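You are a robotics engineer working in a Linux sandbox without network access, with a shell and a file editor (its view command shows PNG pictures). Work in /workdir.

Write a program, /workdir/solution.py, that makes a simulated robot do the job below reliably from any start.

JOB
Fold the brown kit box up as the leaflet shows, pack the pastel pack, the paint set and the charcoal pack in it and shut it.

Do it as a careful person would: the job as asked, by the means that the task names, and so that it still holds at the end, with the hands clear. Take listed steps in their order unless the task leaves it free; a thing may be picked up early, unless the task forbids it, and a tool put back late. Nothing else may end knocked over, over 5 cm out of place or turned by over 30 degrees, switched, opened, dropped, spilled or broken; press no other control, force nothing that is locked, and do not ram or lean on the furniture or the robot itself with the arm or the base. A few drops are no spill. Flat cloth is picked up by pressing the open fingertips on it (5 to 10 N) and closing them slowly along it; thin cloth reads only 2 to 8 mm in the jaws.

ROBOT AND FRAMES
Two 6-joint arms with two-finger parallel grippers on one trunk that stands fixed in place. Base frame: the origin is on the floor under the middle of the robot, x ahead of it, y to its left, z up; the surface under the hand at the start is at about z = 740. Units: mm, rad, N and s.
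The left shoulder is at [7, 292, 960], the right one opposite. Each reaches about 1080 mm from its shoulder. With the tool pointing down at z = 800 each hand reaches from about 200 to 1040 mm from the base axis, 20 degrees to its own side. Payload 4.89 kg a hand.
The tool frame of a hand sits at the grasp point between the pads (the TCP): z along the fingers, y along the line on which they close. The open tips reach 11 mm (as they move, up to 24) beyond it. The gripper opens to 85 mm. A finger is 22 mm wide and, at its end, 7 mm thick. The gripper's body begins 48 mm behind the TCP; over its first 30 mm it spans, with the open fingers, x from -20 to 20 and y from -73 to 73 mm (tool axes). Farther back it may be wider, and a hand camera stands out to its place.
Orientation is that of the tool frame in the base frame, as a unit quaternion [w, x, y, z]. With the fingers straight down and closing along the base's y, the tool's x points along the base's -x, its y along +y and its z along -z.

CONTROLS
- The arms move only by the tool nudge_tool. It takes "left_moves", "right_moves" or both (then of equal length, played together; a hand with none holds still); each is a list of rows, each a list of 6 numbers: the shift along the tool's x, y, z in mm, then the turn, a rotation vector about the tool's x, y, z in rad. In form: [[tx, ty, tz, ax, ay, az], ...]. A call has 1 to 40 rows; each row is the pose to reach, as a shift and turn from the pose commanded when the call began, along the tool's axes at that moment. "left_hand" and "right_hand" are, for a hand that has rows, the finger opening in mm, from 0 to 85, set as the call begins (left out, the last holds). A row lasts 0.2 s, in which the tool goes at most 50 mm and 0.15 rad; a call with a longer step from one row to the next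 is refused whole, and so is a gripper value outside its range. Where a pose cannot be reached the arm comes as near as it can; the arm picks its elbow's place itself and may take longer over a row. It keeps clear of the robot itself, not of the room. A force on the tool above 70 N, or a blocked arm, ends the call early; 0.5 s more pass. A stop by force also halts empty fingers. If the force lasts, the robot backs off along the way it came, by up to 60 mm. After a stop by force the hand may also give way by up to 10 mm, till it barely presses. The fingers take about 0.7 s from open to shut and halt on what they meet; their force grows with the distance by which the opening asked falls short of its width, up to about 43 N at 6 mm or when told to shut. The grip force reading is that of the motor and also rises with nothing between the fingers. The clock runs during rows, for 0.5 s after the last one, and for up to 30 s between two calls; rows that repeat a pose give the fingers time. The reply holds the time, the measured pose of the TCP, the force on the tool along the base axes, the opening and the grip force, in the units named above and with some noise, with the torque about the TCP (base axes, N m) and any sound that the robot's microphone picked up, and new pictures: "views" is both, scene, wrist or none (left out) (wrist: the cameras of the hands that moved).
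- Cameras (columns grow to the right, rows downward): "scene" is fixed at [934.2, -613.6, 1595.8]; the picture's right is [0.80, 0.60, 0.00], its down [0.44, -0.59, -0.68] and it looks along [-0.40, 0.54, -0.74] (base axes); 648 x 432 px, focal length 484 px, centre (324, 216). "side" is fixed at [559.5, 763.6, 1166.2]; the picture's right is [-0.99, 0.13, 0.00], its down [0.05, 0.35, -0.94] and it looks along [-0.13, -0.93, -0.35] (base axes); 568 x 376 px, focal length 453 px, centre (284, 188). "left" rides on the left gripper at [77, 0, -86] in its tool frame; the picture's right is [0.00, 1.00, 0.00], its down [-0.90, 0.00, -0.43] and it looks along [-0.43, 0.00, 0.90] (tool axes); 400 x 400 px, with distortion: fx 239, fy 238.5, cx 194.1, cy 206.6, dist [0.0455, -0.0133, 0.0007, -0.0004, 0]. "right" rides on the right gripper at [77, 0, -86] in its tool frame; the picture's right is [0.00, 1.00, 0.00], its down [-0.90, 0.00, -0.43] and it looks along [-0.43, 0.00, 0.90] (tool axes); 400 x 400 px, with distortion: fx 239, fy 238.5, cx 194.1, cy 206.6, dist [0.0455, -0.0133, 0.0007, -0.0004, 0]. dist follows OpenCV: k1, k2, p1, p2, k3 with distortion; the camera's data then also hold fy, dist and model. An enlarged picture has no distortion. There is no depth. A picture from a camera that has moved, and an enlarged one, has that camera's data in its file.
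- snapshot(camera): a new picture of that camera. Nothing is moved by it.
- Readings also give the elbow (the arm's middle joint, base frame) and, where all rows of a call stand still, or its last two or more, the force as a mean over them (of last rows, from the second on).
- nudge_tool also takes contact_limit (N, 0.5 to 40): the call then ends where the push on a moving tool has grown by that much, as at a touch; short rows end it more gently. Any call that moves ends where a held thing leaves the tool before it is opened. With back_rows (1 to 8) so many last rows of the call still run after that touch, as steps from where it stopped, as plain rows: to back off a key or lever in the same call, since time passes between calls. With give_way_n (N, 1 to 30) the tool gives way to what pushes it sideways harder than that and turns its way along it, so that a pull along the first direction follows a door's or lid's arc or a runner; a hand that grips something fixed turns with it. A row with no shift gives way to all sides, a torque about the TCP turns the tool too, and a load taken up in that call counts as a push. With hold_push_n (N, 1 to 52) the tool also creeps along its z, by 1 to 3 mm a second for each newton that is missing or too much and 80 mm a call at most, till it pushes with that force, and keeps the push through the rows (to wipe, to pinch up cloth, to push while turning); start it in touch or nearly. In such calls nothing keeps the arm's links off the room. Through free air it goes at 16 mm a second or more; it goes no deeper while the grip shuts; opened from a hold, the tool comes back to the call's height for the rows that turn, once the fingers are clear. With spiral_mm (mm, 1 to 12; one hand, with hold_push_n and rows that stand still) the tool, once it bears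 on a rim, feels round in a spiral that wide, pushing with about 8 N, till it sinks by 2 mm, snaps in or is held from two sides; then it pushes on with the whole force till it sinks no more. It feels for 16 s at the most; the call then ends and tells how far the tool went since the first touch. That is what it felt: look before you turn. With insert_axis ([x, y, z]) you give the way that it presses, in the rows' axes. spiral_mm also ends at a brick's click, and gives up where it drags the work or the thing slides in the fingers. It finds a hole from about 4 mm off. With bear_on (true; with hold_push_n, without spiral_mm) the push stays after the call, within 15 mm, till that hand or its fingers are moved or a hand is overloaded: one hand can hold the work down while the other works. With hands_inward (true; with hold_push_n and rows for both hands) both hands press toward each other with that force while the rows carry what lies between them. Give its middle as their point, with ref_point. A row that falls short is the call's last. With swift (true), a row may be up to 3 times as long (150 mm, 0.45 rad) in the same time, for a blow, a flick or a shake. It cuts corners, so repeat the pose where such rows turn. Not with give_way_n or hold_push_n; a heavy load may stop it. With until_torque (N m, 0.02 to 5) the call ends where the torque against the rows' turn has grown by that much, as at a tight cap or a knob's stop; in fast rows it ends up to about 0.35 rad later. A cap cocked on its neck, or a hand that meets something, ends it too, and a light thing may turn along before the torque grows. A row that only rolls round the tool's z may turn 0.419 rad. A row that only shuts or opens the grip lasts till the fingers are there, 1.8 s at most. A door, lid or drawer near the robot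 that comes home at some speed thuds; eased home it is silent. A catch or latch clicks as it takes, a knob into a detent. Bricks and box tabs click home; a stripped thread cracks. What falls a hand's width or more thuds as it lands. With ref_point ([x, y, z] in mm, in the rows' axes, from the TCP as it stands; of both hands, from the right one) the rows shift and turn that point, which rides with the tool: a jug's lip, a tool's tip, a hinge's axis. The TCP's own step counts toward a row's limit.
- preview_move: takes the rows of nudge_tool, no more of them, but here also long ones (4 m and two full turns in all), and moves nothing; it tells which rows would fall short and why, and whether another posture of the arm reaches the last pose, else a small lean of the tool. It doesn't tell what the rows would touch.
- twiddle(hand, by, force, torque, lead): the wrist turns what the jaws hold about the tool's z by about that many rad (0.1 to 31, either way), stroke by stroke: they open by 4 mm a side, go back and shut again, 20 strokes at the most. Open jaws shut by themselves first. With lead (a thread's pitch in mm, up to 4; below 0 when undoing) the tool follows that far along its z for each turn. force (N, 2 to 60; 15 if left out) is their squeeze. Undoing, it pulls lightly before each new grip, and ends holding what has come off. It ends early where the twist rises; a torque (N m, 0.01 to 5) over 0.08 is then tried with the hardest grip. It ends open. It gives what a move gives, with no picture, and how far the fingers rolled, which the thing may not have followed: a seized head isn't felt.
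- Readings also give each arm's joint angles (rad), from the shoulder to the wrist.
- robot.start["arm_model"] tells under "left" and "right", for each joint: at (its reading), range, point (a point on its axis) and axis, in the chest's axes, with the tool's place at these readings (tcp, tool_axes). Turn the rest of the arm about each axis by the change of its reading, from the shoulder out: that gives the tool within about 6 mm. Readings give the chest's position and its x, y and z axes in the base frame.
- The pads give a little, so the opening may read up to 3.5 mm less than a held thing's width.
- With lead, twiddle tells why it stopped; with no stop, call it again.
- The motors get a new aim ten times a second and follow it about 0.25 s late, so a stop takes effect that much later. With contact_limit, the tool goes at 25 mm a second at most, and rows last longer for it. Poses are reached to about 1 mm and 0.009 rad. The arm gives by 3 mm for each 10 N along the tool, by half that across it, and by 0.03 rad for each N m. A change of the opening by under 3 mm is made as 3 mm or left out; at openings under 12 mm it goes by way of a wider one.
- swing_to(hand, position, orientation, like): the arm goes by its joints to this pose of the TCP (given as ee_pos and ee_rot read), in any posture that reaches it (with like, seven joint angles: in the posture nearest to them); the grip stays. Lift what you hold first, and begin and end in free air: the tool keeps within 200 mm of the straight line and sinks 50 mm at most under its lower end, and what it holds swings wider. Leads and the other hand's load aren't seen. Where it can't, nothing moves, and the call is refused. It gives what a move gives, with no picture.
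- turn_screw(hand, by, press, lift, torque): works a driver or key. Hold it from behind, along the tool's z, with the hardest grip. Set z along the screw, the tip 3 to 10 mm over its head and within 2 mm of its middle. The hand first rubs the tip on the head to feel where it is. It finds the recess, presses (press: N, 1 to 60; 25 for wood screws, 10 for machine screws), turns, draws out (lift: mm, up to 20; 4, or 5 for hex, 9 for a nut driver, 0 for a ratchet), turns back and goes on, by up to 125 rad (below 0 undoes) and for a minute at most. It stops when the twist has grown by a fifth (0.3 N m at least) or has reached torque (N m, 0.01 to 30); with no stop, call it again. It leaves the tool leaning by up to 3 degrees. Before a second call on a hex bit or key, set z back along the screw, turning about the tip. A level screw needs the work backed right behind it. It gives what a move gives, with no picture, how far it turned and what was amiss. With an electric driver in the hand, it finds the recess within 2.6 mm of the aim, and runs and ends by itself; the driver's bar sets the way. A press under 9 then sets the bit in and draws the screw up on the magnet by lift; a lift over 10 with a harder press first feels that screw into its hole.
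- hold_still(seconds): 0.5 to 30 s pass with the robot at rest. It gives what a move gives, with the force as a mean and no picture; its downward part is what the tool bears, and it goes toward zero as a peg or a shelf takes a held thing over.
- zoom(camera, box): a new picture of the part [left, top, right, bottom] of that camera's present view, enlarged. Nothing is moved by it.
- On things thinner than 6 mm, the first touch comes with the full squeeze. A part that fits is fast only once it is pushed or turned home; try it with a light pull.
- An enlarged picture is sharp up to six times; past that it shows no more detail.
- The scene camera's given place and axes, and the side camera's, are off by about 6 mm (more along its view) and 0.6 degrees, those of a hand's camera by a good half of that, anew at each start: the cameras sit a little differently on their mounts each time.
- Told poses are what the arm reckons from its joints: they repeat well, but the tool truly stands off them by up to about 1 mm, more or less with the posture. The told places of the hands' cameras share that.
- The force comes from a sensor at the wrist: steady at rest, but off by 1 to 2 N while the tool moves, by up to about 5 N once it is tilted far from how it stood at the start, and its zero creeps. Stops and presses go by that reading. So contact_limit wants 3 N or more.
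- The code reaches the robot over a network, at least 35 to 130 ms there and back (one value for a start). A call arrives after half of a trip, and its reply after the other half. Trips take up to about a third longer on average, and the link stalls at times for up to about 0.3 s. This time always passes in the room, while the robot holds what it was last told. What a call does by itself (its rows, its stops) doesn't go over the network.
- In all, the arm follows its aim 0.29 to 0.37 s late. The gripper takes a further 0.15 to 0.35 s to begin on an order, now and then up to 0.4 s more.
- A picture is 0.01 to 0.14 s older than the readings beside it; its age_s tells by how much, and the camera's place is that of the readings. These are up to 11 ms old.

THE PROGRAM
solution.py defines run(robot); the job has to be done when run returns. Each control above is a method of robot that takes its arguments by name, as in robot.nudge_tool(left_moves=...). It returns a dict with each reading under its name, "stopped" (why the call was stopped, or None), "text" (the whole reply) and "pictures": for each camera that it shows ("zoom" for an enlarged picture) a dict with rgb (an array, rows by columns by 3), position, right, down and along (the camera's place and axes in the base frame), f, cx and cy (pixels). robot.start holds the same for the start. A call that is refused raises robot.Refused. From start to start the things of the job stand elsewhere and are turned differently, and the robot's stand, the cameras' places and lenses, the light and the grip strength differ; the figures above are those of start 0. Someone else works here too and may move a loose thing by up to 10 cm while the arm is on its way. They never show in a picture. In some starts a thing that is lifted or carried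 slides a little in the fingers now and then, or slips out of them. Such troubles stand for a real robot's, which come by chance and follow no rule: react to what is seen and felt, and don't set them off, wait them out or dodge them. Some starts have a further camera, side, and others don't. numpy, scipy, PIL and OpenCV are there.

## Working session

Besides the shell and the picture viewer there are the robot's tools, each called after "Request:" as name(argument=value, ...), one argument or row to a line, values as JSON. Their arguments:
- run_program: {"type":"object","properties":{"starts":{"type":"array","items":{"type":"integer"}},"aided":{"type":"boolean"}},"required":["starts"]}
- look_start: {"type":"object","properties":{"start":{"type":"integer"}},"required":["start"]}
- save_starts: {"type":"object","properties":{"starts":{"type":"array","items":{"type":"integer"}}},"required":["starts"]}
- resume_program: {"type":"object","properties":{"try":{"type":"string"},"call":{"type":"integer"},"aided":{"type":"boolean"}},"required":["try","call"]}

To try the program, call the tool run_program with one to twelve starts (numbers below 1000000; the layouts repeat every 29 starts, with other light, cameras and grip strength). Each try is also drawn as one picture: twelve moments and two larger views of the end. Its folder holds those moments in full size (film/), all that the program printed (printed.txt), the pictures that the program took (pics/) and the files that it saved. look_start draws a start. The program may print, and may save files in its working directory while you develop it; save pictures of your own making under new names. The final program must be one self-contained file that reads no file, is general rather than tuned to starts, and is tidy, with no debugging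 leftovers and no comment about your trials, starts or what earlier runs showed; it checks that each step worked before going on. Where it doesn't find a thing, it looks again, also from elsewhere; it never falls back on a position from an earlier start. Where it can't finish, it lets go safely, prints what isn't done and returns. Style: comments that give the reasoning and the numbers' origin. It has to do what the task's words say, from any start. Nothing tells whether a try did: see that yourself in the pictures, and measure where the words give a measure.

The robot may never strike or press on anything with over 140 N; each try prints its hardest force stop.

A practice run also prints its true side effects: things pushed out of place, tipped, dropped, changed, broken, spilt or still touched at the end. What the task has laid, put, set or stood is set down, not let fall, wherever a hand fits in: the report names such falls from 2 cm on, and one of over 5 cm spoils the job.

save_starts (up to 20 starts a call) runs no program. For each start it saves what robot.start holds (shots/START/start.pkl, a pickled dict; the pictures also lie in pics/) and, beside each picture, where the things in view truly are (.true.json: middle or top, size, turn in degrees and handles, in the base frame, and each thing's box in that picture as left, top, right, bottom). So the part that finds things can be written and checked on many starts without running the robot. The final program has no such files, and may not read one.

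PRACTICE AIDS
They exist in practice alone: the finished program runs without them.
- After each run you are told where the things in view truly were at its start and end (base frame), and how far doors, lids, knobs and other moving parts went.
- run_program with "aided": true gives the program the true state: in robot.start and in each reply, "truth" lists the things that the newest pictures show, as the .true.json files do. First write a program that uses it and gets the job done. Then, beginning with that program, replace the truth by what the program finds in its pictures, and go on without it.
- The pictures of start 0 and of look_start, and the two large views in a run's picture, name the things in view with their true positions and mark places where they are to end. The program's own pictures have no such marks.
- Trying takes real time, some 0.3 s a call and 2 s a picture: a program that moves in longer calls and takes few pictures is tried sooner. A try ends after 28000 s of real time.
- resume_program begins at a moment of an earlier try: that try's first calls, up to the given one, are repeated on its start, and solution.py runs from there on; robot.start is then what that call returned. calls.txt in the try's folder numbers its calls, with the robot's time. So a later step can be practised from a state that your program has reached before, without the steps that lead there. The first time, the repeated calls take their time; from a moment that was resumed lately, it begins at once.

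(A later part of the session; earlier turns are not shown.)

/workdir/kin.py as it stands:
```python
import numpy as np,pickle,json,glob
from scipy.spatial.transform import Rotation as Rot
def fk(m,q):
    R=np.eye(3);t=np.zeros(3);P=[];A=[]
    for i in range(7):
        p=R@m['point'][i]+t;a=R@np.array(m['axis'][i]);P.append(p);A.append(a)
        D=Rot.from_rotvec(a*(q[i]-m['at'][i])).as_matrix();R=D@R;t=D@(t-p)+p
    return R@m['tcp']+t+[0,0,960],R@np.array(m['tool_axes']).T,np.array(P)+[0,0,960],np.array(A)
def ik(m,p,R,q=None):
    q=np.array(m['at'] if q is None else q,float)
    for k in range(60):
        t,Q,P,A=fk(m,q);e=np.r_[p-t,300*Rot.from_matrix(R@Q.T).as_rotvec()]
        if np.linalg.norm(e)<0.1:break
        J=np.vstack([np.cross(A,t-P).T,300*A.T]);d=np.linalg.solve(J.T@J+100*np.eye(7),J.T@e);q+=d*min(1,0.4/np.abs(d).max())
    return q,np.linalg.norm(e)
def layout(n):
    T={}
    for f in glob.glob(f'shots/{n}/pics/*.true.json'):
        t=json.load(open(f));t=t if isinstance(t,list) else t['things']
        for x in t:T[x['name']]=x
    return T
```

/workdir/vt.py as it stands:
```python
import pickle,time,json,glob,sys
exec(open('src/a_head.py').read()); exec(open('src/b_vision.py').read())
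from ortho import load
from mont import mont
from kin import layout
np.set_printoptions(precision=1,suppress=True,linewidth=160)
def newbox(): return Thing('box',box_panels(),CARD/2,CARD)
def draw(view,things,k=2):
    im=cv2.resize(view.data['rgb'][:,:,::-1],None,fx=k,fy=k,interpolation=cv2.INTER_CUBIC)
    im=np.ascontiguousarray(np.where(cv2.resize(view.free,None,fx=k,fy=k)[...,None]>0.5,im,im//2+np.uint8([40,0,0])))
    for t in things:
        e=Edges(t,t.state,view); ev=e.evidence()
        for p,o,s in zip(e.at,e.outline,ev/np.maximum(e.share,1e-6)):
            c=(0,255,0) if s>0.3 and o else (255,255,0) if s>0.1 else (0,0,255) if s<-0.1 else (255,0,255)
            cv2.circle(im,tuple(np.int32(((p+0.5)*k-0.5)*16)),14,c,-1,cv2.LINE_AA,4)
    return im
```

```bash
cd /workdir && sed -n 420,802p src/d_job.py; cat src/e_run.py
```

```text
            return box["top"] + box["inner"]

        def act():
            if box["front"] > 30 and rolled() > 70:
                self.roll_in(hand)
            elif rolled() > 70:
                # The creased inner wall makes a blunt edge, by which the front wall is lifted.
                self.fold(hand, (FRONT_U, 0), 180, 58.4, box["front"], 84, 8, facing=0, radius=54)
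                box.state["front"] = 42.0
            else:
                # The inner wall is creased while it lies flat: in the air there is nothing to bend it against.
                self.fold(hand, (INNER_U + 0.9, 0), 180, WALL, rolled(), 178, 4, facing=0)
                box.state.update(roll_angles(100))

        self.achieve("locking the front wall", look, lambda: box["front"] > 84 and rolled() > 160, act, hold)

    def roll_in(self, hand):
        """One finger stands the front wall up, the other rolls the inner wall down behind it."""
        box, arm, s = self.box, self.arms[hand], SIGN[hand]

        def jaws(u, z, gap, lean):
            """The outer finger's tip at (u, z), the wrist leaning toward the robot."""
            return self.pose((u, 45 * s, z), 90 * s, (-lean, s * aside * lean / 25), y=-s * gap / 2, gap=gap)

        def behind_wall(a, off=0.0, up=0.0):
            """The outer finger 7 mm over the corner of the wall at angle a."""
            u, _, z = [FRONT_U, 0, CARD / 2] + 55 * rising(180 - a) - (2 + off) * rising(25) + (up - 7) * rising(115)
            return jaws(u, z, 76, 25)

        start, face = min(box["front"], 75), FRONT_U - 1.8
        ways, asides = [], (5, -4, -12)         # near its own shoulder the wrist has to lean away from it
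        for aside in asides:
            ways.append([behind_wall(start, 9, 45), behind_wall(start, 9), jaws(face, 20, 6, 0)])
        aside = asides[self.travel(hand, ways, gap=76)]
        arm.feel([behind_wall(start, 9)])
        arm.feel([behind_wall(a) for a in np.linspace(start, 81, 8)], 4, 10)
        # The wall must not pass upright, or it would push the ears under the inner wall. So the
        # outer finger stays in place: the hand shifts first and closes after, step by step.
        for gap in (64, 54, 44, 36):
            arm.move([jaws(face - 2.5, 46, gap, 25)], 4)
            arm.grip(gap)
        arm.feel([jaws(face, 44, 36, 12), jaws(face, 42, 36, 0)], 4, 14, spin=0.04)
        # The inner finger keeps to a circle of about 34 mm around the wall's top.
        for gap, z in ((30, 34), (24, 27), (18, 23), (12, 21), (6, 20)):
            arm.feel([jaws(face, z, gap, 0)], 3, 15)
            arm.grip(gap)
        self.click_tabs(OTHER[hand])
        arm.grip(20)
        box.state.update(front=90.0, **roll_angles(180))
        self.arms[OTHER[hand]].lift(self.height)
        arm.lift(self.height)
        self.park(OTHER[hand])

    def click_tabs(self, hand):
        """Press on the wall's top, over a tab, till both click (at about 30 N; the robot stops at 70)."""
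        arm, s = self.arms[hand], SIGN[hand]

        def over(z):
            return self.pose((FRONT_U + 2.2, 45 * s, z), 90 * s, (0, 10 * s))

        self.travel(hand, [[over(75), over(45)]], gap=0, height=90)
        arm.feel([over(66)])
        for z in range(58, 36, -2):
            arm.move([over(z)] * 2)
            if "click" in arm.reply["text"] or arm.force[2] > 50:
                break

    # ---- the lid

    def pinch_front(self, hand):
        """Take hold of the locked front wall, which is 6.3 mm thick."""
        arm, s = self.arms[hand], SIGN[hand]
        place, rot = self.pose((FRONT_U + 2.4, 35 * s, 24), 90 * s, (0, 25 * s))
        self.park(OTHER[hand])
        self.travel(hand, [[(place - 50 * rot[:, 2], rot), (place, rot)]], gap=30)
        arm.feel([(place, rot)])
        arm.grip(2)
        if not 4 < arm.gap < 9:
            raise Setback("the front wall is not between the fingers")

    def let_go(self, hand, gap):
        arm = self.arms[hand]
        arm.grip(gap)
        place, rot = arm.aim
        arm.move([(place - 50 * rot[:, 2], rot)], 15)

    def draw_back(self):
        """Draw the box 40 mm into the room that the front wall left, to make way for a hand at the flap."""
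        box, hand = self.box, self.front_hand
        goal = box.to_base((-40, 0, 0))

        def to_go():
            return float(np.clip(-box.to_own(goal)[0], 0, 40))

        def act():
            shift = -to_go() * heading(box["yaw"])
            self.make_room(list(box.outlines() + shift))
            self.pinch_front(hand)
            place, rot = self.arms[hand].aim
            self.arms[hand].feel([(place + shift, rot)], 5, 8)
            box.state.update(x=box["x"] + shift[0], y=box["y"] + shift[1])
            self.let_go(hand, 30)

        self.park(OTHER[hand])
        self.achieve("drawing the box back", self.look_at(hand, (40, 50 * SIGN[hand], 25)), lambda: to_go() < 10, act)

    def crease_lid(self):
        """Flap and wings are creased while the lid still lies on the table, which backs it."""
        hand = OTHER[self.front_hand]
        s = SIGN[hand]
        # The flap has to stay well short of square: its springing out is what holds the lid shut.
        self.set_panel(hand, "flap", (FLAP_U, 0), FLAP_LEN, (50, 85), 115, 2, self.look_at(hand, (200, 50 * s, 15), "flap"),
                       (OTHER[hand], (142, 0), (0, -35 * s)), facing=180, radius=34)
        # Wings short of square would land on the side walls; past 103 degrees, on the packs.
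        for hand in (hand, OTHER[hand]):
            s, wing = SIGN[hand], f"{hand} wing"
            self.set_panel(hand, wing, (185, WING_V * s), WING_LEN, (92, 101), 165, 6,
                           self.look_at(hand, (170, 65 * s, 20), wing, free=("flap",)),
                           (OTHER[hand], (180, -35 * s), (0, -22 * s)), radius=34)

    def lid_corner(self, back, lid, v):
        """The flap's crease, with the back wall and the lid at these angles."""
        return [BACK_U, v, CARD / 2] + WALL * rising(back) + LID_LEN * rising(back + lid)

    def look_at_lid(self):
        views = []
        for hand, s in SIGN.items():
            self.park(OTHER[hand])
            views.append(self.look(hand, (50, 40 * s, 50), 370, 28))
        self.park("right")
        coarse = [{"back": b, "lid": a} for b in range(0, 95, 6) for a in range(0, 97, 6) if a < b + 25]
        self.read_box(views, [coarse, angles("flap", 0, 110, 5)], ("back", "lid", "flap"), 5.0)

    def raise_lid(self):
        """Pull the lid up by its flap till the back wall is upright; it settles at about 40 degrees."""
        hand = OTHER[self.front_hand]
        box, arm, s = self.box, self.arms[hand], SIGN[hand]

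        def by_flap(back, lid):
            lean = np.clip(back + lid - 30, 0, 35)
            return self.pose(self.lid_corner(back, lid, 35 * s) + 22 * rising(90 + lean), 90 * s, (-lean, 0))

        def swing(low, high):
            # With the lid 20 degrees ahead, pulling on it turns the back wall and does not just stretch the two.
            return [by_flap(b, np.interp(b, [0, 15], [8, 20])) for b in np.linspace(low, high, 16)]

        def act():
            self.pinch_front(OTHER[hand])
            place, rot = by_flap(box["back"], box["lid"])
            self.travel(hand, [[(place - 50 * rot[:, 2], rot), (place, rot), by_flap(88, 20)]], gap=70)
            arm.feel([(place, rot)])
            arm.grip(0)
            if not 0.8 < arm.gap < 4:
                raise Setback("the flap is not between the fingers")
            self.height = 245.0         # lid and flap upright stand 221
            arm.move(swing(box["back"], 88), 8)
            arm.wait(15)
            arm.move(swing(88, 35), 10)
            self.let_go(hand, 60)
            self.let_go(OTHER[hand], 30)
            box.state.update(back=39.0, lid=11.0, flap=48.0)
            self.hands_off()

        self.hands_off()
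        self.achieve("raising the lid", self.look_at_lid, lambda: box["back"] > 25, act)

    def shut(self):
        box = self.box
        self.achieve("shutting the lid", self.look_at_lid,
                     lambda: box["back"] > 80 and box["back"] + box["lid"] > 174, self.tuck_lid)

    def tuck_lid(self):
        """One hand brings the lid over and guides the flap in; the other is a stop behind the back wall."""
        box, hand = self.box, self.front_hand
        arm, stop, s = self.arms[hand], self.arms[OTHER[hand]], SIGN[hand]
        v, aside = 10 * s, 12 * s
        hinge = np.array([BACK_U, v, WALL + CARD / 2])

        def behind_lid(back, lid, off=0.0, below=20.0):
            point = self.lid_corner(back, lid, v) - below * rising(max(back + lid, 90)) + [CARD / 2 + off, 0, 0]
            return self.pose(point, 180, (0, aside), FINGER)

        def on_flap(angle, radius, lean):
            return self.pose(hinge + radius * rising(angle), 180, (lean, aside), -FINGER)

        def on_lid(z):
            return self.pose((-44, v, z), 180, (0, aside / 2), -FINGER)

        def backstop(u, z, facing):
            lean = (25, -30 * s)
            corner = attitude(facing, lean) @ [-FINGER, 0, 0]
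            return self.pose(np.array([u, 0, z]) - corner, facing, lean)

        # Pushed at its top, the lid brings the back wall up with far less force than slides the box.
        path = [(box["back"], box["lid"])]
        path += [(b, a) for b, a in ((63, 14), (77, 16), (86, 22), (90, 28)) if b + a > sum(path[0]) + 5]
        self.travel(hand, [[behind_lid(*path[0], 35, -50), behind_lid(*path[0], 35), on_flap(178, 117, -10)]], gap=0)
        arm.feel([behind_lid(*path[0], 35)], 8)
        arm.feel([behind_lid(*p) for p in path], 8, 10)
        box.state.update(back=path[-1][0], lid=path[-1][1])

        facings = [-f * s for f in (15, 25, 35, 5)]
        ways = [[backstop(150, 110, f), backstop(110, 42, f), backstop(BACK_U + 2, 40, f)] for f in facings]
        way = ways[self.travel(stop.name, ways, gap=0, height=150)]
        stop.feel(way[1:], 5, 6)

        # Over the corner onto the flap, which is then bent inward while it is drawn down. The last
        # radius keeps the finger, and the flap's tip with it, 7 mm inside the front wall.
        arm.feel([behind_lid(*path[-1], 0, -4)], 6, 12)
        arm.feel([on_flap(*p) for p in ((125, 141, 22), (140, 134, 5), (152, 124, -5), (162, 118, -10),
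                                        (170, 117, -10), (178, 117.5, -10))], 6, 14)
        place, rot = arm.aim
        away = heading(box["yaw"] + 180)
        arm.move([(place + 15 * away + 3 * UP, rot), (place + 20 * away + 70 * UP, rot), on_lid(125)], 12)
        arm.move([on_lid(RIM - 5)], 3, touch=18)
        arm.wait(20)
        place, rot = stop.aim
        stop.move([(place - 40 * away + 15 * UP, rot)], 8)
        arm.move([on_lid(100)], 5)
        box.state.update(back=90.0, lid=90.0, flap=90.0)
        self.hands_off()

    # ---- the packs

    def make_room(self, outlines):
        """Put aside each pack that lies on the card or within these outlines."""
        def in_the_way(pack):
            return min(clearance(pack.outlines()[0], o) for o in outlines + list(self.box.outlines())) < 4

        if any(map(in_the_way, self.loose)):
            self.hands_off()
            for pack in filter(in_the_way, self.loose):
                self.put_aside(self.pick_up(pack), pack)
            raise Setback("a pack had to be moved aside")

    def pick_up(self, pack):
        """Grip a pack across its width, by its upper 10 mm, and lift it over the walls' height."""
        box, hand = self.box, self.find_pack(pack)
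        arm, closed = self.arms[hand], pack.width - 2.5
        neighbours = [other for other in self.loose if other is not pack]

        def grasp(flip, along, up=0.0):
            point = box.to_own(pack.to_base((along, 0, pack.height + CARD / 2 - 10 + up)))
            return self.pose(point, pack["yaw"] + flip - box["yaw"], gap=closed)

        def room(choice):
            # Each finger is 13 mm thick, 6 mm above its tip.
            fingers = patch(pack.to_base((choice[1], 0, 0)), pack["yaw"], 2 * FINGER, choice[0] + 26)
            return min([clearance(fingers, other.outlines()[0]) for other in neighbours] + [3])

        # A hard shadow beside a dark pack can shift its fit by 9 mm, so the jaws open wide if they can.
        opening, along = max(((pack.width + slack, along) for slack in (28, 18, 10) for along in (0, 12, -12, 24, -24)), key=room)
        lid = box.to_base((150, 0, 0))      # the camera stands out 100 mm: keep it away from the lid
        flips = sorted((0, 180), key=lambda f: heading(pack["yaw"] + f) @ (lid - pack.to_base((0, 0, 0))))
        flip = flips[self.travel(hand, [[grasp(f, along, 70), grasp(f, along)] for f in flips], opening, 125)]
        before = pack.to_base((40, 0, 0))
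        self.spot_pack(pack, [self.picture(hand)])
        if np.linalg.norm(pack.to_base((40, 0, 0)) - before) > 12:
            raise Setback(f"the {pack.name} has been moved")
        arm.feel([grasp(flip, along, 25), grasp(flip, along)], 5, 4)
        arm.grip(closed)        # 2.5 mm under its width gives 10 to 20 N, enough for 100 g
        if not closed + 0.7 < arm.gap < pack.width + 3:
            arm.grip(opening)
            raise Setback(f"the {pack.name} is not between the fingers")
        self.carrying = hand, pack
        self.grasp_offset = along * (1 if flip == 0 else -1)
        arm.lift(85)
        return hand

    def check_grip(self, hand, pack):
        """Make sure that the pack is still held, and see from its near end whether it has slid."""
        arm = self.arms[hand]
        place, rot = arm.pose
        middle = place + rot @ [-self.grasp_offset, 0, tip_length(arm.gap) - 10]
        pack.state.update(x=middle[0], y=middle[1], yaw=facing_and_lean(rot)[0])
        if arm.gap < pack.width - 1.8:
            self.carrying = None
            raise Setback(f"the {pack.name} slipped out of the fingers")
        held, views = copy.deepcopy(pack), [self.picture(hand)]
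        held.level = middle[2] - TABLE
        refine(held, views, POSE, spans=(24, 8, 3))
        if agreement(held, views) > 0.35:
            self.grasp_offset = float((place - held.to_base((0, 0, 0))) @ rot[:, 0])

    def over(self, pack, u, v, z, facing=180):
        """The carrying hand's pose that has the pack's middle at (u, v) and its underside at z."""
        return self.pose((u, v, z + pack.height - 10), facing, x=-self.grasp_offset, gap=pack.width - 2.5)

    def set_down(self, hand, pack, u, v, z, facing=180):
        """Lower the pack till it touches or is at z, and let it go."""
        arm = self.arms[hand]
        arm.move([self.over(pack, u, v, z, facing)], 2, touch=3)
        arm.move([arm.pose] * 3, gap=pack.width + 3)
        self.carrying = None
        place = self.box.to_base((u, v, 0))
        pack.state.update(x=place[0], y=place[1], yaw=self.box["yaw"] + facing)
        arm.lift(85)

    def is_bare(self, pack, u, v):
        """Whether the first pictures show nothing but table, or this pack, around a point of the box frame."""
        grid = self.box.to_base([[(u + a, v + b, 0) for a in np.linspace(-60, 60, 9)] for b in np.linspace(-40, 40, 7)])
        bare = np.max([view.read(view.table + view.likeness[pack.name], view.pixels(grid)) for view in self.overviews], axis=0)
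        return bare.mean() > 0.95

    def put_aside(self, hand, pack):
        """Lay the pack on the nearest piece of bare table that no folding needs."""
        box, arm = self.box, self.arms[hand]
        here = box.to_own(arm.pose[0])

        def is_free(u, v):
            outline = patch(box.to_base((u, v, 0)), box["yaw"], pack.length + 20, pack.width + 20)
            return self.is_bare(pack, u, v) and all(clearance(outline, other.outlines()[0]) > 25
                                                    for other in self.loose if other is not pack)

        # A finger folding a side or a wing reaches out to v = 172.
        spots = [(u, v * SIGN[hand]) for u in range(-60, 121, 20) for v in range(215, 376, 20)]
        spots.sort(key=lambda spot: (not is_free(*spot), np.linalg.norm(here[:2] - spot)))
        ways = [(u, v, f) for u, v in spots[:10] for f in (180, 0)]
        u, v, facing = ways[self.travel(hand, [[self.over(pack, *w[:2], z, w[2]) for z in (30, 0)] for w in ways], height=85)]
        self.check_grip(hand, pack)
        arm.feel([self.over(pack, u, v, 6, facing)])
        self.set_down(hand, pack, u, v, -4, facing)

    def stow(self, pack, v, z):
        """Put a pack in the box, lengthwise from front to back, its middle at v."""
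        box = self.box

        def place():
            return box.to_own(pack.outlines()[0])

        def look():
            hand = "left" if box.to_own([pack["x"], pack["y"], TABLE])[1] > 0 else "right"
            self.park(OTHER[hand])
            views = [self.look(hand, (0, 20 * SIGN[hand], 20), 340, 10)]
            self.read_box(views, free=("back", "lid"))

        def done():
            u, v, _ = place().T
            return u.min() > -56 and u.max() < 62 and np.abs(v).max() < 75

        def act():
            hand = self.pick_up(pack)
            arm, s = self.arms[hand], SIGN[hand]
            u0, v0, _ = box.to_own(arm.pose[0])
            # Round the front of the lid, not over it: a low carry makes for a short fall.
            if abs(v0) > SIDE_V:
                if u0 > 20 and abs(v0) < 190:
                    arm.move([(box.to_base((u0, 190 * s, arm.aim[0][2] - TABLE)), arm.aim[1])], 20)
                self.travel(hand, [[self.over(pack, 2, 190 * s, 76)]], height=85)
            self.travel(hand, [[self.over(pack, 2, 0.85 * v, h) for h in (70, z)]], height=85)
            self.check_grip(hand, pack)
            arm.feel([self.over(pack, 2, 0.85 * v, 24)], 4, 4)
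            arm.move([self.over(pack, 2, v, 22)], 3)
            self.set_down(hand, pack, 2, v, z)

        self.achieve(f"packing the {pack.name}", look, done, act)
        self.loose.remove(pack)

    def pack_all(self):
        """Side by side, 132 mm of packs in the 170 mm floor, clear of where the wings come down.

        The hand does not fit any lower than 8 mm over the floor: the fingers flare out 38 mm above
        their tips, against the side walls, and the last gap is too narrow for them.
        """
        pastel, paint, charcoal = self.packs
        self.stow(pastel, 69 - pastel.width / 2, CARD + 8)
        self.stow(paint, -69 + paint.width / 2, CARD + 8)
        inner = [self.box.to_own(p.outlines()[0])[:, 1] for p in (pastel, paint)]
        self.stow(charcoal, (inner[0].min() + inner[1].max()) / 2, CARD + 8)

    def steps(self):
        """The job in order, as (what it does, function, arguments)."""
        return ([("finding the blank and the packs", self.survey, ())]
                + [(f"raising the {hand} side", self.raise_side, (hand,)) for hand in HANDS]
                + [(f"turning in the {hand} ears", self.turn_ears, (hand,)) for hand in reversed(HANDS)]
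                + [("locking the front wall", self.close_front, ()),
                   ("making room for the lid", self.draw_back, ()),
                   ("folding the flap and the wings", self.crease_lid, ()),
                   ("raising the lid", self.raise_lid, ()),
                   ("packing", self.pack_all, ()),
                   ("shutting the lid", self.shut, ())])


def run(robot):
    job = Job(robot)
    steps = job.steps()
    try:
        while steps:
            _, step, arguments = steps[0]
            step(*arguments)
            steps.pop(0)
        print("The box is folded, packed and shut.")
    except (Unfinished, Setback, robot.Refused) as trouble:
        print(f"Stopped: {trouble}. Not done: {', '.join(what for what, *_ in steps)}.")
    try:
        job.hands_off()
    except (Setback, robot.Refused) as trouble:
        print(f"The hands are not clear: {trouble}.")
```

```bash
cd /workdir && cat src/z_dev.py lg.sh lk.py mock.py; ls runs | tail -8
```

```text
import pickle, base64, traceback, time as _time, sys
np.set_printoptions(precision=1, suppress=True, linewidth=200)
class Spy:
    def __init__(s, robot, n0=0):
        s.r = robot; s.start = robot.start; s.Refused = robot.Refused; s.n = n0; s.f = open('log.txt', 'w'); s.T = {}; s.t = 0; s.job = None; s.last = robot.start
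        s.note(robot.start)
    def log(s, *a): print(*a, file=s.f, flush=True)
    def note(s, o):
        T = o.get('truth')
        if T:
            for t in (T['things'] if isinstance(T, dict) else T): s.T[t['name']] = t
    def __getattr__(s, name):
        fn = getattr(s.r, name)
        def call(**kw):
            s.n += 1
            fr = sys._getframe(1); who = []
            while fr and len(who) < 4:
                if fr.f_code.co_name not in ('<lambda>', 'call', 'run', 'achieve', 'w'): who.append(fr.f_code.co_name + (':%d' % fr.f_lineno if len(who) else ''))
                fr = fr.f_back
            try: o = fn(**kw)
            except s.Refused as e:
                s.log(f'#{s.n} REFUSED', name, e, who); raise
            s.note(o); s.t = o.get('time', s.t)
            h = 'left' if 'left_moves' in kw or kw.get('hand') == 'left' else 'right'
            if name == 'preview_move':
                if 'fall short' in o['text']: s.log(f'#{s.n} preview {h}', '<'.join(who[1:]), o['text'][:260].replace('\n', ' '))
            elif name in ('nudge_tool', 'hold_still', 'swing_to'):
                s.last = o
                p = np.array(o[h + '_ee_pos']); heard = o['text'][o['text'].find('heard'):][:40].split('\n')[0] if 'heard' in o['text'] else ''
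                try:
                    w, x, y, z = o[h + '_ee_rot']; R = Rotation.from_quat([x, y, z, w]).as_matrix(); g = o[h + '_finger_gap']
                    p = s.job.box.to_own(p + R[:, 2] * tip_length(g)); Y = turn(UP, s.job.box['yaw'])
                except Exception: Y = np.eye(3)
                s.log(f"  #{s.n} t{s.t:.0f} {h[0]} {'<'.join(who[1:])} tip{p} F{(np.array(o[h + '_wrist_force']) @ Y)} g{o[h + '_finger_gap']:.1f}", ('STOP ' + o['stopped'][:150]) if o['stopped'] else '', heard)
            return o
        return call
    def compare(s, tag):
        j = s.job; b = j.box; out = []
        t = s.T.get('brown kit box')
        if t: out.append(f"dpos {np.array([b['x'], b['y']]) - t['centre'][:2]} dyaw {wrap(b['yaw'] - t['yaw'] - 90):.1f}" + (f" tilt {t['tilt']}" if t.get('tilt') else ''))
        names = {'front': 'front wall', 'top': 'wall top', 'inner': 'inner wall', 'back': 'back wall', 'flap': 'lid flap', 'left wing': 'left lid wing', 'right wing': 'right lid wing'}
        for k in list(b.panels)[1:]:
            t = s.T.get('brown kit box ' + names.get(k, k)); now = t['now'] if t else None
            if abs(b[k]) > 1 or (now is not None and abs(now) > 1.5):
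                out.append(''.join(w[0] if w in ('left', 'right') or (w in ('front', 'back') and ' ' in k) else w[:4] for w in k.split()) + f"={b[k]:.0f}" + (f"/{now:.0f}" if now is not None else ''))
        for p in j.packs:
            t = s.T.get(p.name)
            if t:
                d = np.array([p['x'], p['y']]) - t['centre'][:2]; a = wrap(p['yaw'] - t['yaw'], 180)
                if np.abs(d).max() > 1.5 or abs(a) > 2 or t.get('tilt') or tag.startswith('survey'): out.append(f"{p.name[:5]} d{d} {a:.0f}" + (f" tilt {t['tilt']}" if t.get('tilt') else ''))
        s.log(f'LOOK #{s.n} t{s.t:.0f} {tag} box({b["x"]:.0f},{b["y"]:.0f},{b["yaw"]:.0f})', *out)

def state_of(j):
    return dict(box=dict(j.box.state), packs=[dict(p.state) for p in j.packs], loose=[j.packs.index(p) for p in j.loose], aims={h: a.aim for h, a in j.arms.items()},
                plain={k: v for k, v in j.__dict__.items() if k not in ('robot', 'arms', 'box', 'packs', 'loose', 'overviews', 'carrying')})
def restore(j, S):
    j.box.state.update(S['box']); j.loose = [j.packs[i] for i in S['loose']]; j.__dict__.update(S['plain'])
    for p, st in zip(j.packs, S['packs']): p.state.update(st)
    for h, a in j.arms.items(): a.aim = S['aims'][h]
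    j.overviews = []

def run(robot):
    S = pickle.loads(base64.b64decode(RESUME)) if RESUME else None
    spy = Spy(robot, S['n'] if S else 0); job = spy.job = Job(spy)
    if S: restore(job, S)
    def wrapm(name):
        fn = getattr(Job, name)
        def w(self, *a, **k):
            pre = dict(self.box.state); t0 = _time.process_time(); ok = 'FAIL'
            try:
                r = fn(self, *a, **k); ok = ''; return r
            finally:
                ag = ''
                if name == 'read_box':
                    ag = f'ag {agreement(self.box, a[0]):.2f}'
                    pickle.dump(dict(pre=pre, post=dict(self.box.state), views=[(v.camera, v.data, v.white) for v in a[0]], args=a[1:], kw=k, mounts=self.mounts, T=dict(spy.T), packs=[dict(p.state) for p in self.packs]), open(f'look_{spy.n:04d}.pkl', 'wb'))
                if name == 'check_grip': ag = f'offset {self.grasp_offset:.1f}'
                if name == 'survey':
                    ag = str({h: m for h, m in self.mounts.items()})
                    pickle.dump(dict(post=dict(self.box.state), views=[(v.camera, v.data, v.white) for v in self.overviews], mounts=self.mounts, T=dict(spy.T), packs=[dict(p.state) for p in self.packs]), open(f'survey.pkl', 'wb'))
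                spy.compare(f'{name} {ok} {ag} cpu{_time.process_time() - t0:.1f}')
        setattr(Job, name, w)
    for name in ('read_box', 'survey', 'find_pack', 'check_grip'): wrapm(name)
    init = Setback.__init__
    def loud(self, *a): init(self, *a); spy.log(f'SETBACK #{spy.n} t{spy.t:.0f}', *a)
    Setback.__init__ = loud
    steps = list(enumerate(job.steps()))[S['step'] if S else 0:]
    if 'experiment' in globals(): steps = [(0, ('experiment', experiment, (job, spy)))]
    try:
        for i, (what, step, arguments) in steps:
            if i > LAST: break
            spy.log(f'STEP {i} #{spy.n} t{spy.t:.0f} {what}')
            pickle.dump({**state_of(job), 'n': spy.n, 'step': i}, open(f'ck_{i}.pkl', 'wb'))
            step(*arguments)
        print('done', spy.n, spy.t); spy.log('DONE', spy.n, spy.t)
    except Exception as e:
        print('FAILED', what, repr(e)); spy.log('FAILED', what, traceback.format_exc())
    try:
        if LAST > 20: job.hands_off()
        o = spy.snapshot(camera='scene'); spy.compare('end')
    except Exception as e: spy.log('END FAILED', traceback.format_exc())
# condensed log of a run
grep -v '^  #' runs/$1*/log.txt | cut -c1-${2:-230}
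# python3 lk.py RUN LOOK... : draw the fit of saved looks
from vt import *
def getlook(run,n):
    L=pickle.load(open(glob.glob(f'runs/{run}*/look_{int(n):04d}.pkl')[0],'rb')); views=[]
    for c,d,w in L['views']: v=View(c,d,w); v.mount(L['mounts'][c]); views.append(v)
    b=newbox(); b.state.update(L['post']); return L,views,b
NAMES={'front': 'front wall', 'top': 'wall top', 'inner': 'inner wall', 'back': 'back wall', 'flap': 'lid flap', 'left wing': 'left lid wing', 'right wing': 'right lid wing'}
def truth(L):
    b=newbox(); b.state.update(L['post'])
    for k in list(b.panels)[1:]:
        t=L['T'].get('brown kit box '+NAMES.get(k,k))
        if t: b.state[k]=t['now']
    return b
if __name__=='__main__':
    ims=[]
    for n in sys.argv[2:]:
        L,views,b=getlook(sys.argv[1],n)
        for v in views: ims+=[draw(v,[b])[:480],draw(v,[truth(L)])[:480]]
    mont(ims,2,'v/a.png')
import sys,re,collections,pickle
exec(''.join(open(f'src/{n}.py').read() for n in('a_head','b_vision','c_arm','d_job')))
from arms import M,caps
from kin import fk,layout
np.set_printoptions(precision=1,suppress=True,linewidth=200)
def ikc(m,p,R,q):
    q=q.copy()
    for k in range(25):
        t,Q,P,A=fk(m,q);e=np.r_[p-t,300*Rotation.from_matrix(R@Q.T).as_rotvec()]
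        if np.linalg.norm(e)<1:break
        J=np.vstack([np.cross(A,t-P).T,300*A.T]);d=np.linalg.solve(J.T@J+100*np.eye(7),J.T@e);q+=d*min(1,0.3/np.abs(d).max())
    return q,np.linalg.norm(e)
LIN=np.linspace(0,1,14)[:,None]
def pts(c,skip=()):
    P=[];r=[];n=[]
    for k,(a,b,rad) in c.items():
        if k not in skip: P.append(a+(b-a)*LIN); r+=[rad]*14; n+=[k]*14
    return np.vstack(P),np.array(r),n
GR=('kn','kn2','fing','cam','box')
class Mock:
    class Refused(Exception): pass
    def __init__(s,n,T=None):
        S=pickle.load(open(f'shots/{n}/start.pkl','rb')); s.start=S; s.T=T or layout(n)
        s.q={h:np.array(S[h+'_joint angles'],float) for h in HANDS}; s.P={h:Arm(s,h).pose for h in HANDS}; s.g={h:85. for h in HANDS}; s.F={h:np.zeros(3) for h in HANDS}
        s.worst={}; s.step=''; s.fails=[]
    def reply(s,stop=None):
        o={'stopped':stop,'text':'click','pictures':{}}
        for h in HANDS:
            x,y,z,w=Rotation.from_matrix(s.P[h][1]).as_quat(); o.update({h+'_ee_pos':s.P[h][0],h+'_ee_rot':[w,x,y,z],h+'_wrist_force':s.F[h],h+'_finger_gap':s.g[h]})
        return o
    def margins(s,h,q,g):
        c=caps(h,q,g); P,r,n=pts(c); m={'elbow':(2.77-q[3])*300,'roll':np.degrees(3.054-abs(q[6]))}
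        k=np.array([x not in('upper','fore') for x in n])
        m['body']=(np.hypot(np.maximum(P[:,0]-150,0),np.maximum(P[:,2]-820,0))-r)[k].min()-8
        o=OTHER[h]; Q,r2,n2=pts(caps(o,s.q[o],s.g[o])); D=cdist(P,Q)-r[:,None]-r2
        gg=np.outer([x in GR for x in n],[x in GR for x in n2])
        m['arm']=D[~gg].min()-GUARD; m['grip']=D[gg].min()
        L=s.T.get('leaflet')
        if L:
            a=heading(L['yaw']+90); l=(P-L['centre']); d=l@a+96.5; w=np.abs(l@heading(L['yaw']))-210; z=P[:,2]-740
            t=np.clip((d*134+z*265)/297**2,0,1); m['leaf']=(np.sqrt((d-134*t)**2+(z-265*t)**2+np.maximum(w,0)**2)-r).min()
        return m
    def run_rows(s,h,rows,g):
        p0,R0=s.P[h]; q=s.q[h]; prev=(p0,R0); worst={}
        for row in rows:
            p,R=p0+R0@row[:3],R0@Rotation.from_rotvec(row[3:]).as_matrix(); tw=turn_between(prev[1],R)
            n=int(max(np.linalg.norm(p-prev[0])/60,np.linalg.norm(tw)/0.4))+1
            if np.linalg.norm(p-prev[0])<12 and np.linalg.norm(tw)<0.1 and row is not rows[-1]: continue
            for k in range(1,n+1):
                q,e=ikc(M[h],prev[0]+(p-prev[0])*k/n,prev[1]@Rotation.from_rotvec(tw*k/n).as_matrix(),q)
                m=s.margins(h,q,g); m['ik']=3-e if e>3 else 99
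                for a,b in m.items(): worst[a]=min(worst.get(a,1e9),b)
            prev=(p,R)
        return q,prev,worst
    def who(s):
        fr=sys._getframe(2); w=[]
        while fr: w.append(fr.f_code.co_name); fr=fr.f_back
        return [x for x in w if x not in('<lambda>','move','feel','achieve','act','travel','grip','lift','<module>','one','main')]
    def preview_move(s,**kw):
        (k,rows),=kw.items(); h=k.split('_')[0]; _,_,w=s.run_rows(h,rows,s.g[h])
        bad={a:round(w[a]) for a in('elbow','roll','body','arm','ik') if w[a]<0}
        if bad: s.fails.append((h[0],s.who()[0],bad))
        return {'text':'would fall short' if bad else 'ok','every row is in reach':not bad}
    def nudge_tool(s,**kw):
        h='left' if 'left_moves' in kw else 'right'; rows=kw[h+'_moves']; who=s.who(); s.fails=[]
        assert 1<=len(rows)<=40
        a=np.vstack([np.zeros(6),rows]); assert np.linalg.norm(np.diff(a[:,:3],axis=0),axis=1).max()<=50
        if h+'_hand' in kw:
            g=kw[h+'_hand']; assert 0<=g<=85; s.g[h]=6 if who[0]=='pinch_front' and g==2 else 1.5 if who[0]=='raise_lid' and g==0 else g+1.5 if who[0]=='pick_up' else g
        s.q[h],s.P[h],w=s.run_rows(h,rows,s.g[h]); s.F[h]=np.array([0,0,kw.get('hold_push_n',0)])
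        for a,b in w.items():
            key=(who[0],a); s.worst[key]=min(s.worst.get(key,1e9),b)
        z=s.P[h][0][2]+s.P[h][1][2,2]*tip_length(s.g[h])-TABLE
        if 'contact_limit' in kw and z<-3 and who[0]=='fold':
            s.P[h]=(s.P[h][0]-z*UP,s.P[h][1]); return s.reply('as much as was asked')
        return s.reply()
    def hold_still(s,**kw): return s.reply()
GUARD=0
import os
LIM={'elbow':0,'roll':0,'body':0,'arm':0,'grip':-10,'leaf':12,'ik':0}
if os.environ.get('W'): LIM.update(elbow=12,body=20,arm=15,leaf=25,roll=0)
SHIFT=eval(os.environ.get('SHIFT','(0,0,0)'))
import builtins
print=lambda *a,**k: builtins.print(*a,**k) if k else None
class Dry(Job):
    def picture(self,hand): return None
    def read_box(self,*a,**k): pass
    def spot_pack(self,*a,**k): return True
    def check_grip(self,*a): pass
    def recover(self): raise Unfinished(str(self.robot.fails))
    def survey(self):
        T=self.robot.T; t=T['brown kit box']; self.box.state.update(x=t['centre'][0]+SHIFT[0],y=t['centre'][1]+SHIFT[1],yaw=t['yaw']+90+SHIFT[2])
        for p in self.packs: t=T[p.name]; p.state.update(x=t['centre'][0],y=t['centre'][1],yaw=t['yaw'])
        self.calibration_views()
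    def make_room(self,outlines):
        try: Job.make_room(self,outlines)
        except Setback as e:
            if 'aside' not in str(e): raise
            self.robot.notes.append('aside')
            if self.last_hold: self.hold(*self.last_hold)
    last_hold=None
    def achieve(self,what,look,done,act,hold=None): self.last_hold=hold; Job.achieve(self,what,look,done,act,hold)
    def is_bare(self,*a): return True
def one(n,verbose=False):
    r=Mock(n); r.notes=[]; j=Dry(r); out=[]
    for what,step,args in j.steps():
        try: step(*args)
        except (Unfinished,Setback) as e:
            out.append(f'FAIL[{r.fails[0] if r.fails else e}]'); j.holder=None; j.carrying=None; j.hands_off()
            if 'front' in what: j.box.state.update(front=90.,top=88.,inner=92.)
            if 'raising the lid' in what: j.box.state.update(back=39.,lid=11.); j.height=245.
    lim=LIM
    out+=[f'{w}.{a}={v:.0f}' for (w,a),v in r.worst.items() if v<lim[a]]
    t=r.T['brown kit box']; return f"{n} {t['centre'][:2]} {t['yaw']+90:.0f} {r.notes} "+' '.join(out)
if __name__=='__main__':
    import multiprocessing as mp
    with mp.Pool(2) as p:
        for l in p.imap(one,[int(a) for a in sys.argv[1:]] or range(29)): print(l[:700],flush=True)
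032_start2
033_start2
034_start2
035_start2
036_start25
037_start25
038_start2
039_start2
```

```bash
cd /workdir && sh lg.sh 038 260 | head -40; grep -n -i "heard" runs/038*/log.txt | head; tail -30 runs/038*/printed.txt; ls runs/038*
```

```text
STEP 5 #176 t0 locking the front wall
LOOK #187 t395 read_box  ag 0.79 cpu1.3 box(427,-111,17) dpos [-0.7 -2. ] dyaw -0.1 lside=86/86 lfear=84/85 lbear=86/86 rside=85/85 rfear=86/86 rbear=87/86 paint d[-0.2 -2.8] 1
SETBACK #192 t406 the right arm was stopped
LOOK #208 t431 read_box  ag 0.96 cpu0.2 box(428,-111,17) dpos [-0.8 -1.1] dyaw -0.2 lside=86/86 lfear=84/85 lbear=86/86 rside=85/85 rfear=86/86 rbear=87/86 paint d[-0.3 -2.9] -1
LOOK #215 t444 read_box  ag 0.79 cpu1.4 box(428,-111,17) dpos [-0.8 -1.5] dyaw -0.3 inne=-1/-0 lside=86/86 lfear=84/85 lbear=86/86 rside=85/85 rfear=86/86 rbear=87/86 paint d[-0.3 -2.9] -1
SETBACK #220 t455 the right arm was stopped
LOOK #236 t480 read_box  ag 0.97 cpu0.2 box(429,-112,17) dpos [-0.7 -1.8] dyaw -0.4 inne=-1/-0 lside=86/86 lfear=84/85 lbear=86/85 rside=85/85 rfear=86/86 rbear=87/86 paint d[-0.8 -3.1] -2
LOOK #243 t493 read_box  ag 0.79 cpu1.7 box(429,-112,16) dpos [-0.6 -1. ] dyaw 0.5 inne=-1/-0 lside=86/86 lfear=84/85 lbear=86/85 rside=85/85 rfear=86/86 rbear=87/86 paint d[-0.8 -3.1] -2
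LOOK #264 t540 read_box  ag 0.73 cpu1.7 box(432,-113,16) dpos [-1.3 -1.8] dyaw 0.3 top=20/10 inne=84/92 lside=86/86 lfear=84/85 lbear=86/85 rside=85/85 rfear=86/86 rbear=87/86 paint d[-0.8 -3.1] -2
LOOK #283 t584 read_box  ag 0.73 cpu1.7 box(433,-113,16) dpos [-1.4 -1.9] dyaw 0.2 fron=36/36 top=10/10 inne=91/92 lside=86/84 lfear=84/85 lbear=86/85 rside=85/85 rfear=86/86 rbear=87/86 paint d[-0.8 -3.1] -2
#284 preview right travel:613<roll_in:1004<act:975 right hand would fall short: row 3, 4 (row 3: the arm would meet the robot's body; short by 13.0 mm and 0.0 rad; another posture of the arm reaches the last pose)
#285 preview right travel:613<roll_in:1004<act:975 right hand would fall short: row 2, 3, 4, 5, 10, 11 (row 2: joint 6 at its end (1 is at the shoulder); short by 1.0 mm and 0.07 rad; another posture of the arm reaches the last pose)
LOOK #333 t660 read_box  ag 0.65 cpu1.5 box(430,-114,16) dpos [-0.6 -1.6] dyaw -0.0 fron=88/90 top=7/86 inne=63/93 lside=86/89 lfear=84/90 lbear=86/85 rside=85/89 rfear=86/90 rbear=87/86 paint d[-0.8 -3.1] -2
LOOK #343 t687 read_box  ag 0.69 cpu1.6 box(432,-114,16) dpos [-0.5 -0.8] dyaw -0.3 fron=88/90 top=7/86 inne=63/93 lside=86/89 lfear=84/90 lbear=86/85 rside=85/89 rfear=86/90 rbear=87/86 paint d[-0.8 -3.1] -2
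FAILED locking the front wall Traceback (most recent call last):
  File "solution.py", line 1448, in run
    step(*arguments)
    ~~~~^^^^^^^^^^^^
  File "solution.py", line 985, in close_front
    self.achieve("locking the front wall", look, lambda: box["front"] > 84 and rolled() > 160, act, hold)
    ~~~~~~~~~~~~^^^^^^^^^^^^^^^^^^^^^^^^^^^^^^^^^^^^^^^^^^^^^^^^^^^^^^^^^^^^^^^^^^^^^^^^^^^^^^^^^^^^^^^^^
  File "solution.py", line 762, in achieve
    raise Unfinished(what)
<run_path>.Unfinished: locking the front wall

LOOK #349 t697 end box(432,-114,16) dpos [-0.5 -1.8] dyaw -0.3 fron=88/90 top=7/86 inne=63/93 lside=86/89 lfear=84/90 lbear=86/85 rside=85/89 rfear=86/90 rbear=87/86 paint d[-0.8 -3.1] -2
117:  #319 t636 l click_tabs:1034<roll_in:1017<act:975 tip[-60.6  44.3  56.2] F[ 0.7  3.8 26.2] g0.0  heard: click, click
locking the front wall: the right arm was stopped
locking the front wall: the right arm was stopped
FAILED locking the front wall Unfinished('locking the front wall')
calls.txt
ck_5.pkl
film
film.png
log.txt
look_0187.pkl
look_0208.pkl
look_0215.pkl
look_0236.pkl
look_0243.pkl
look_0264.pkl
look_0283.pkl
look_0333.pkl
look_0343.pkl
pics
printed.txt
solution.py
```

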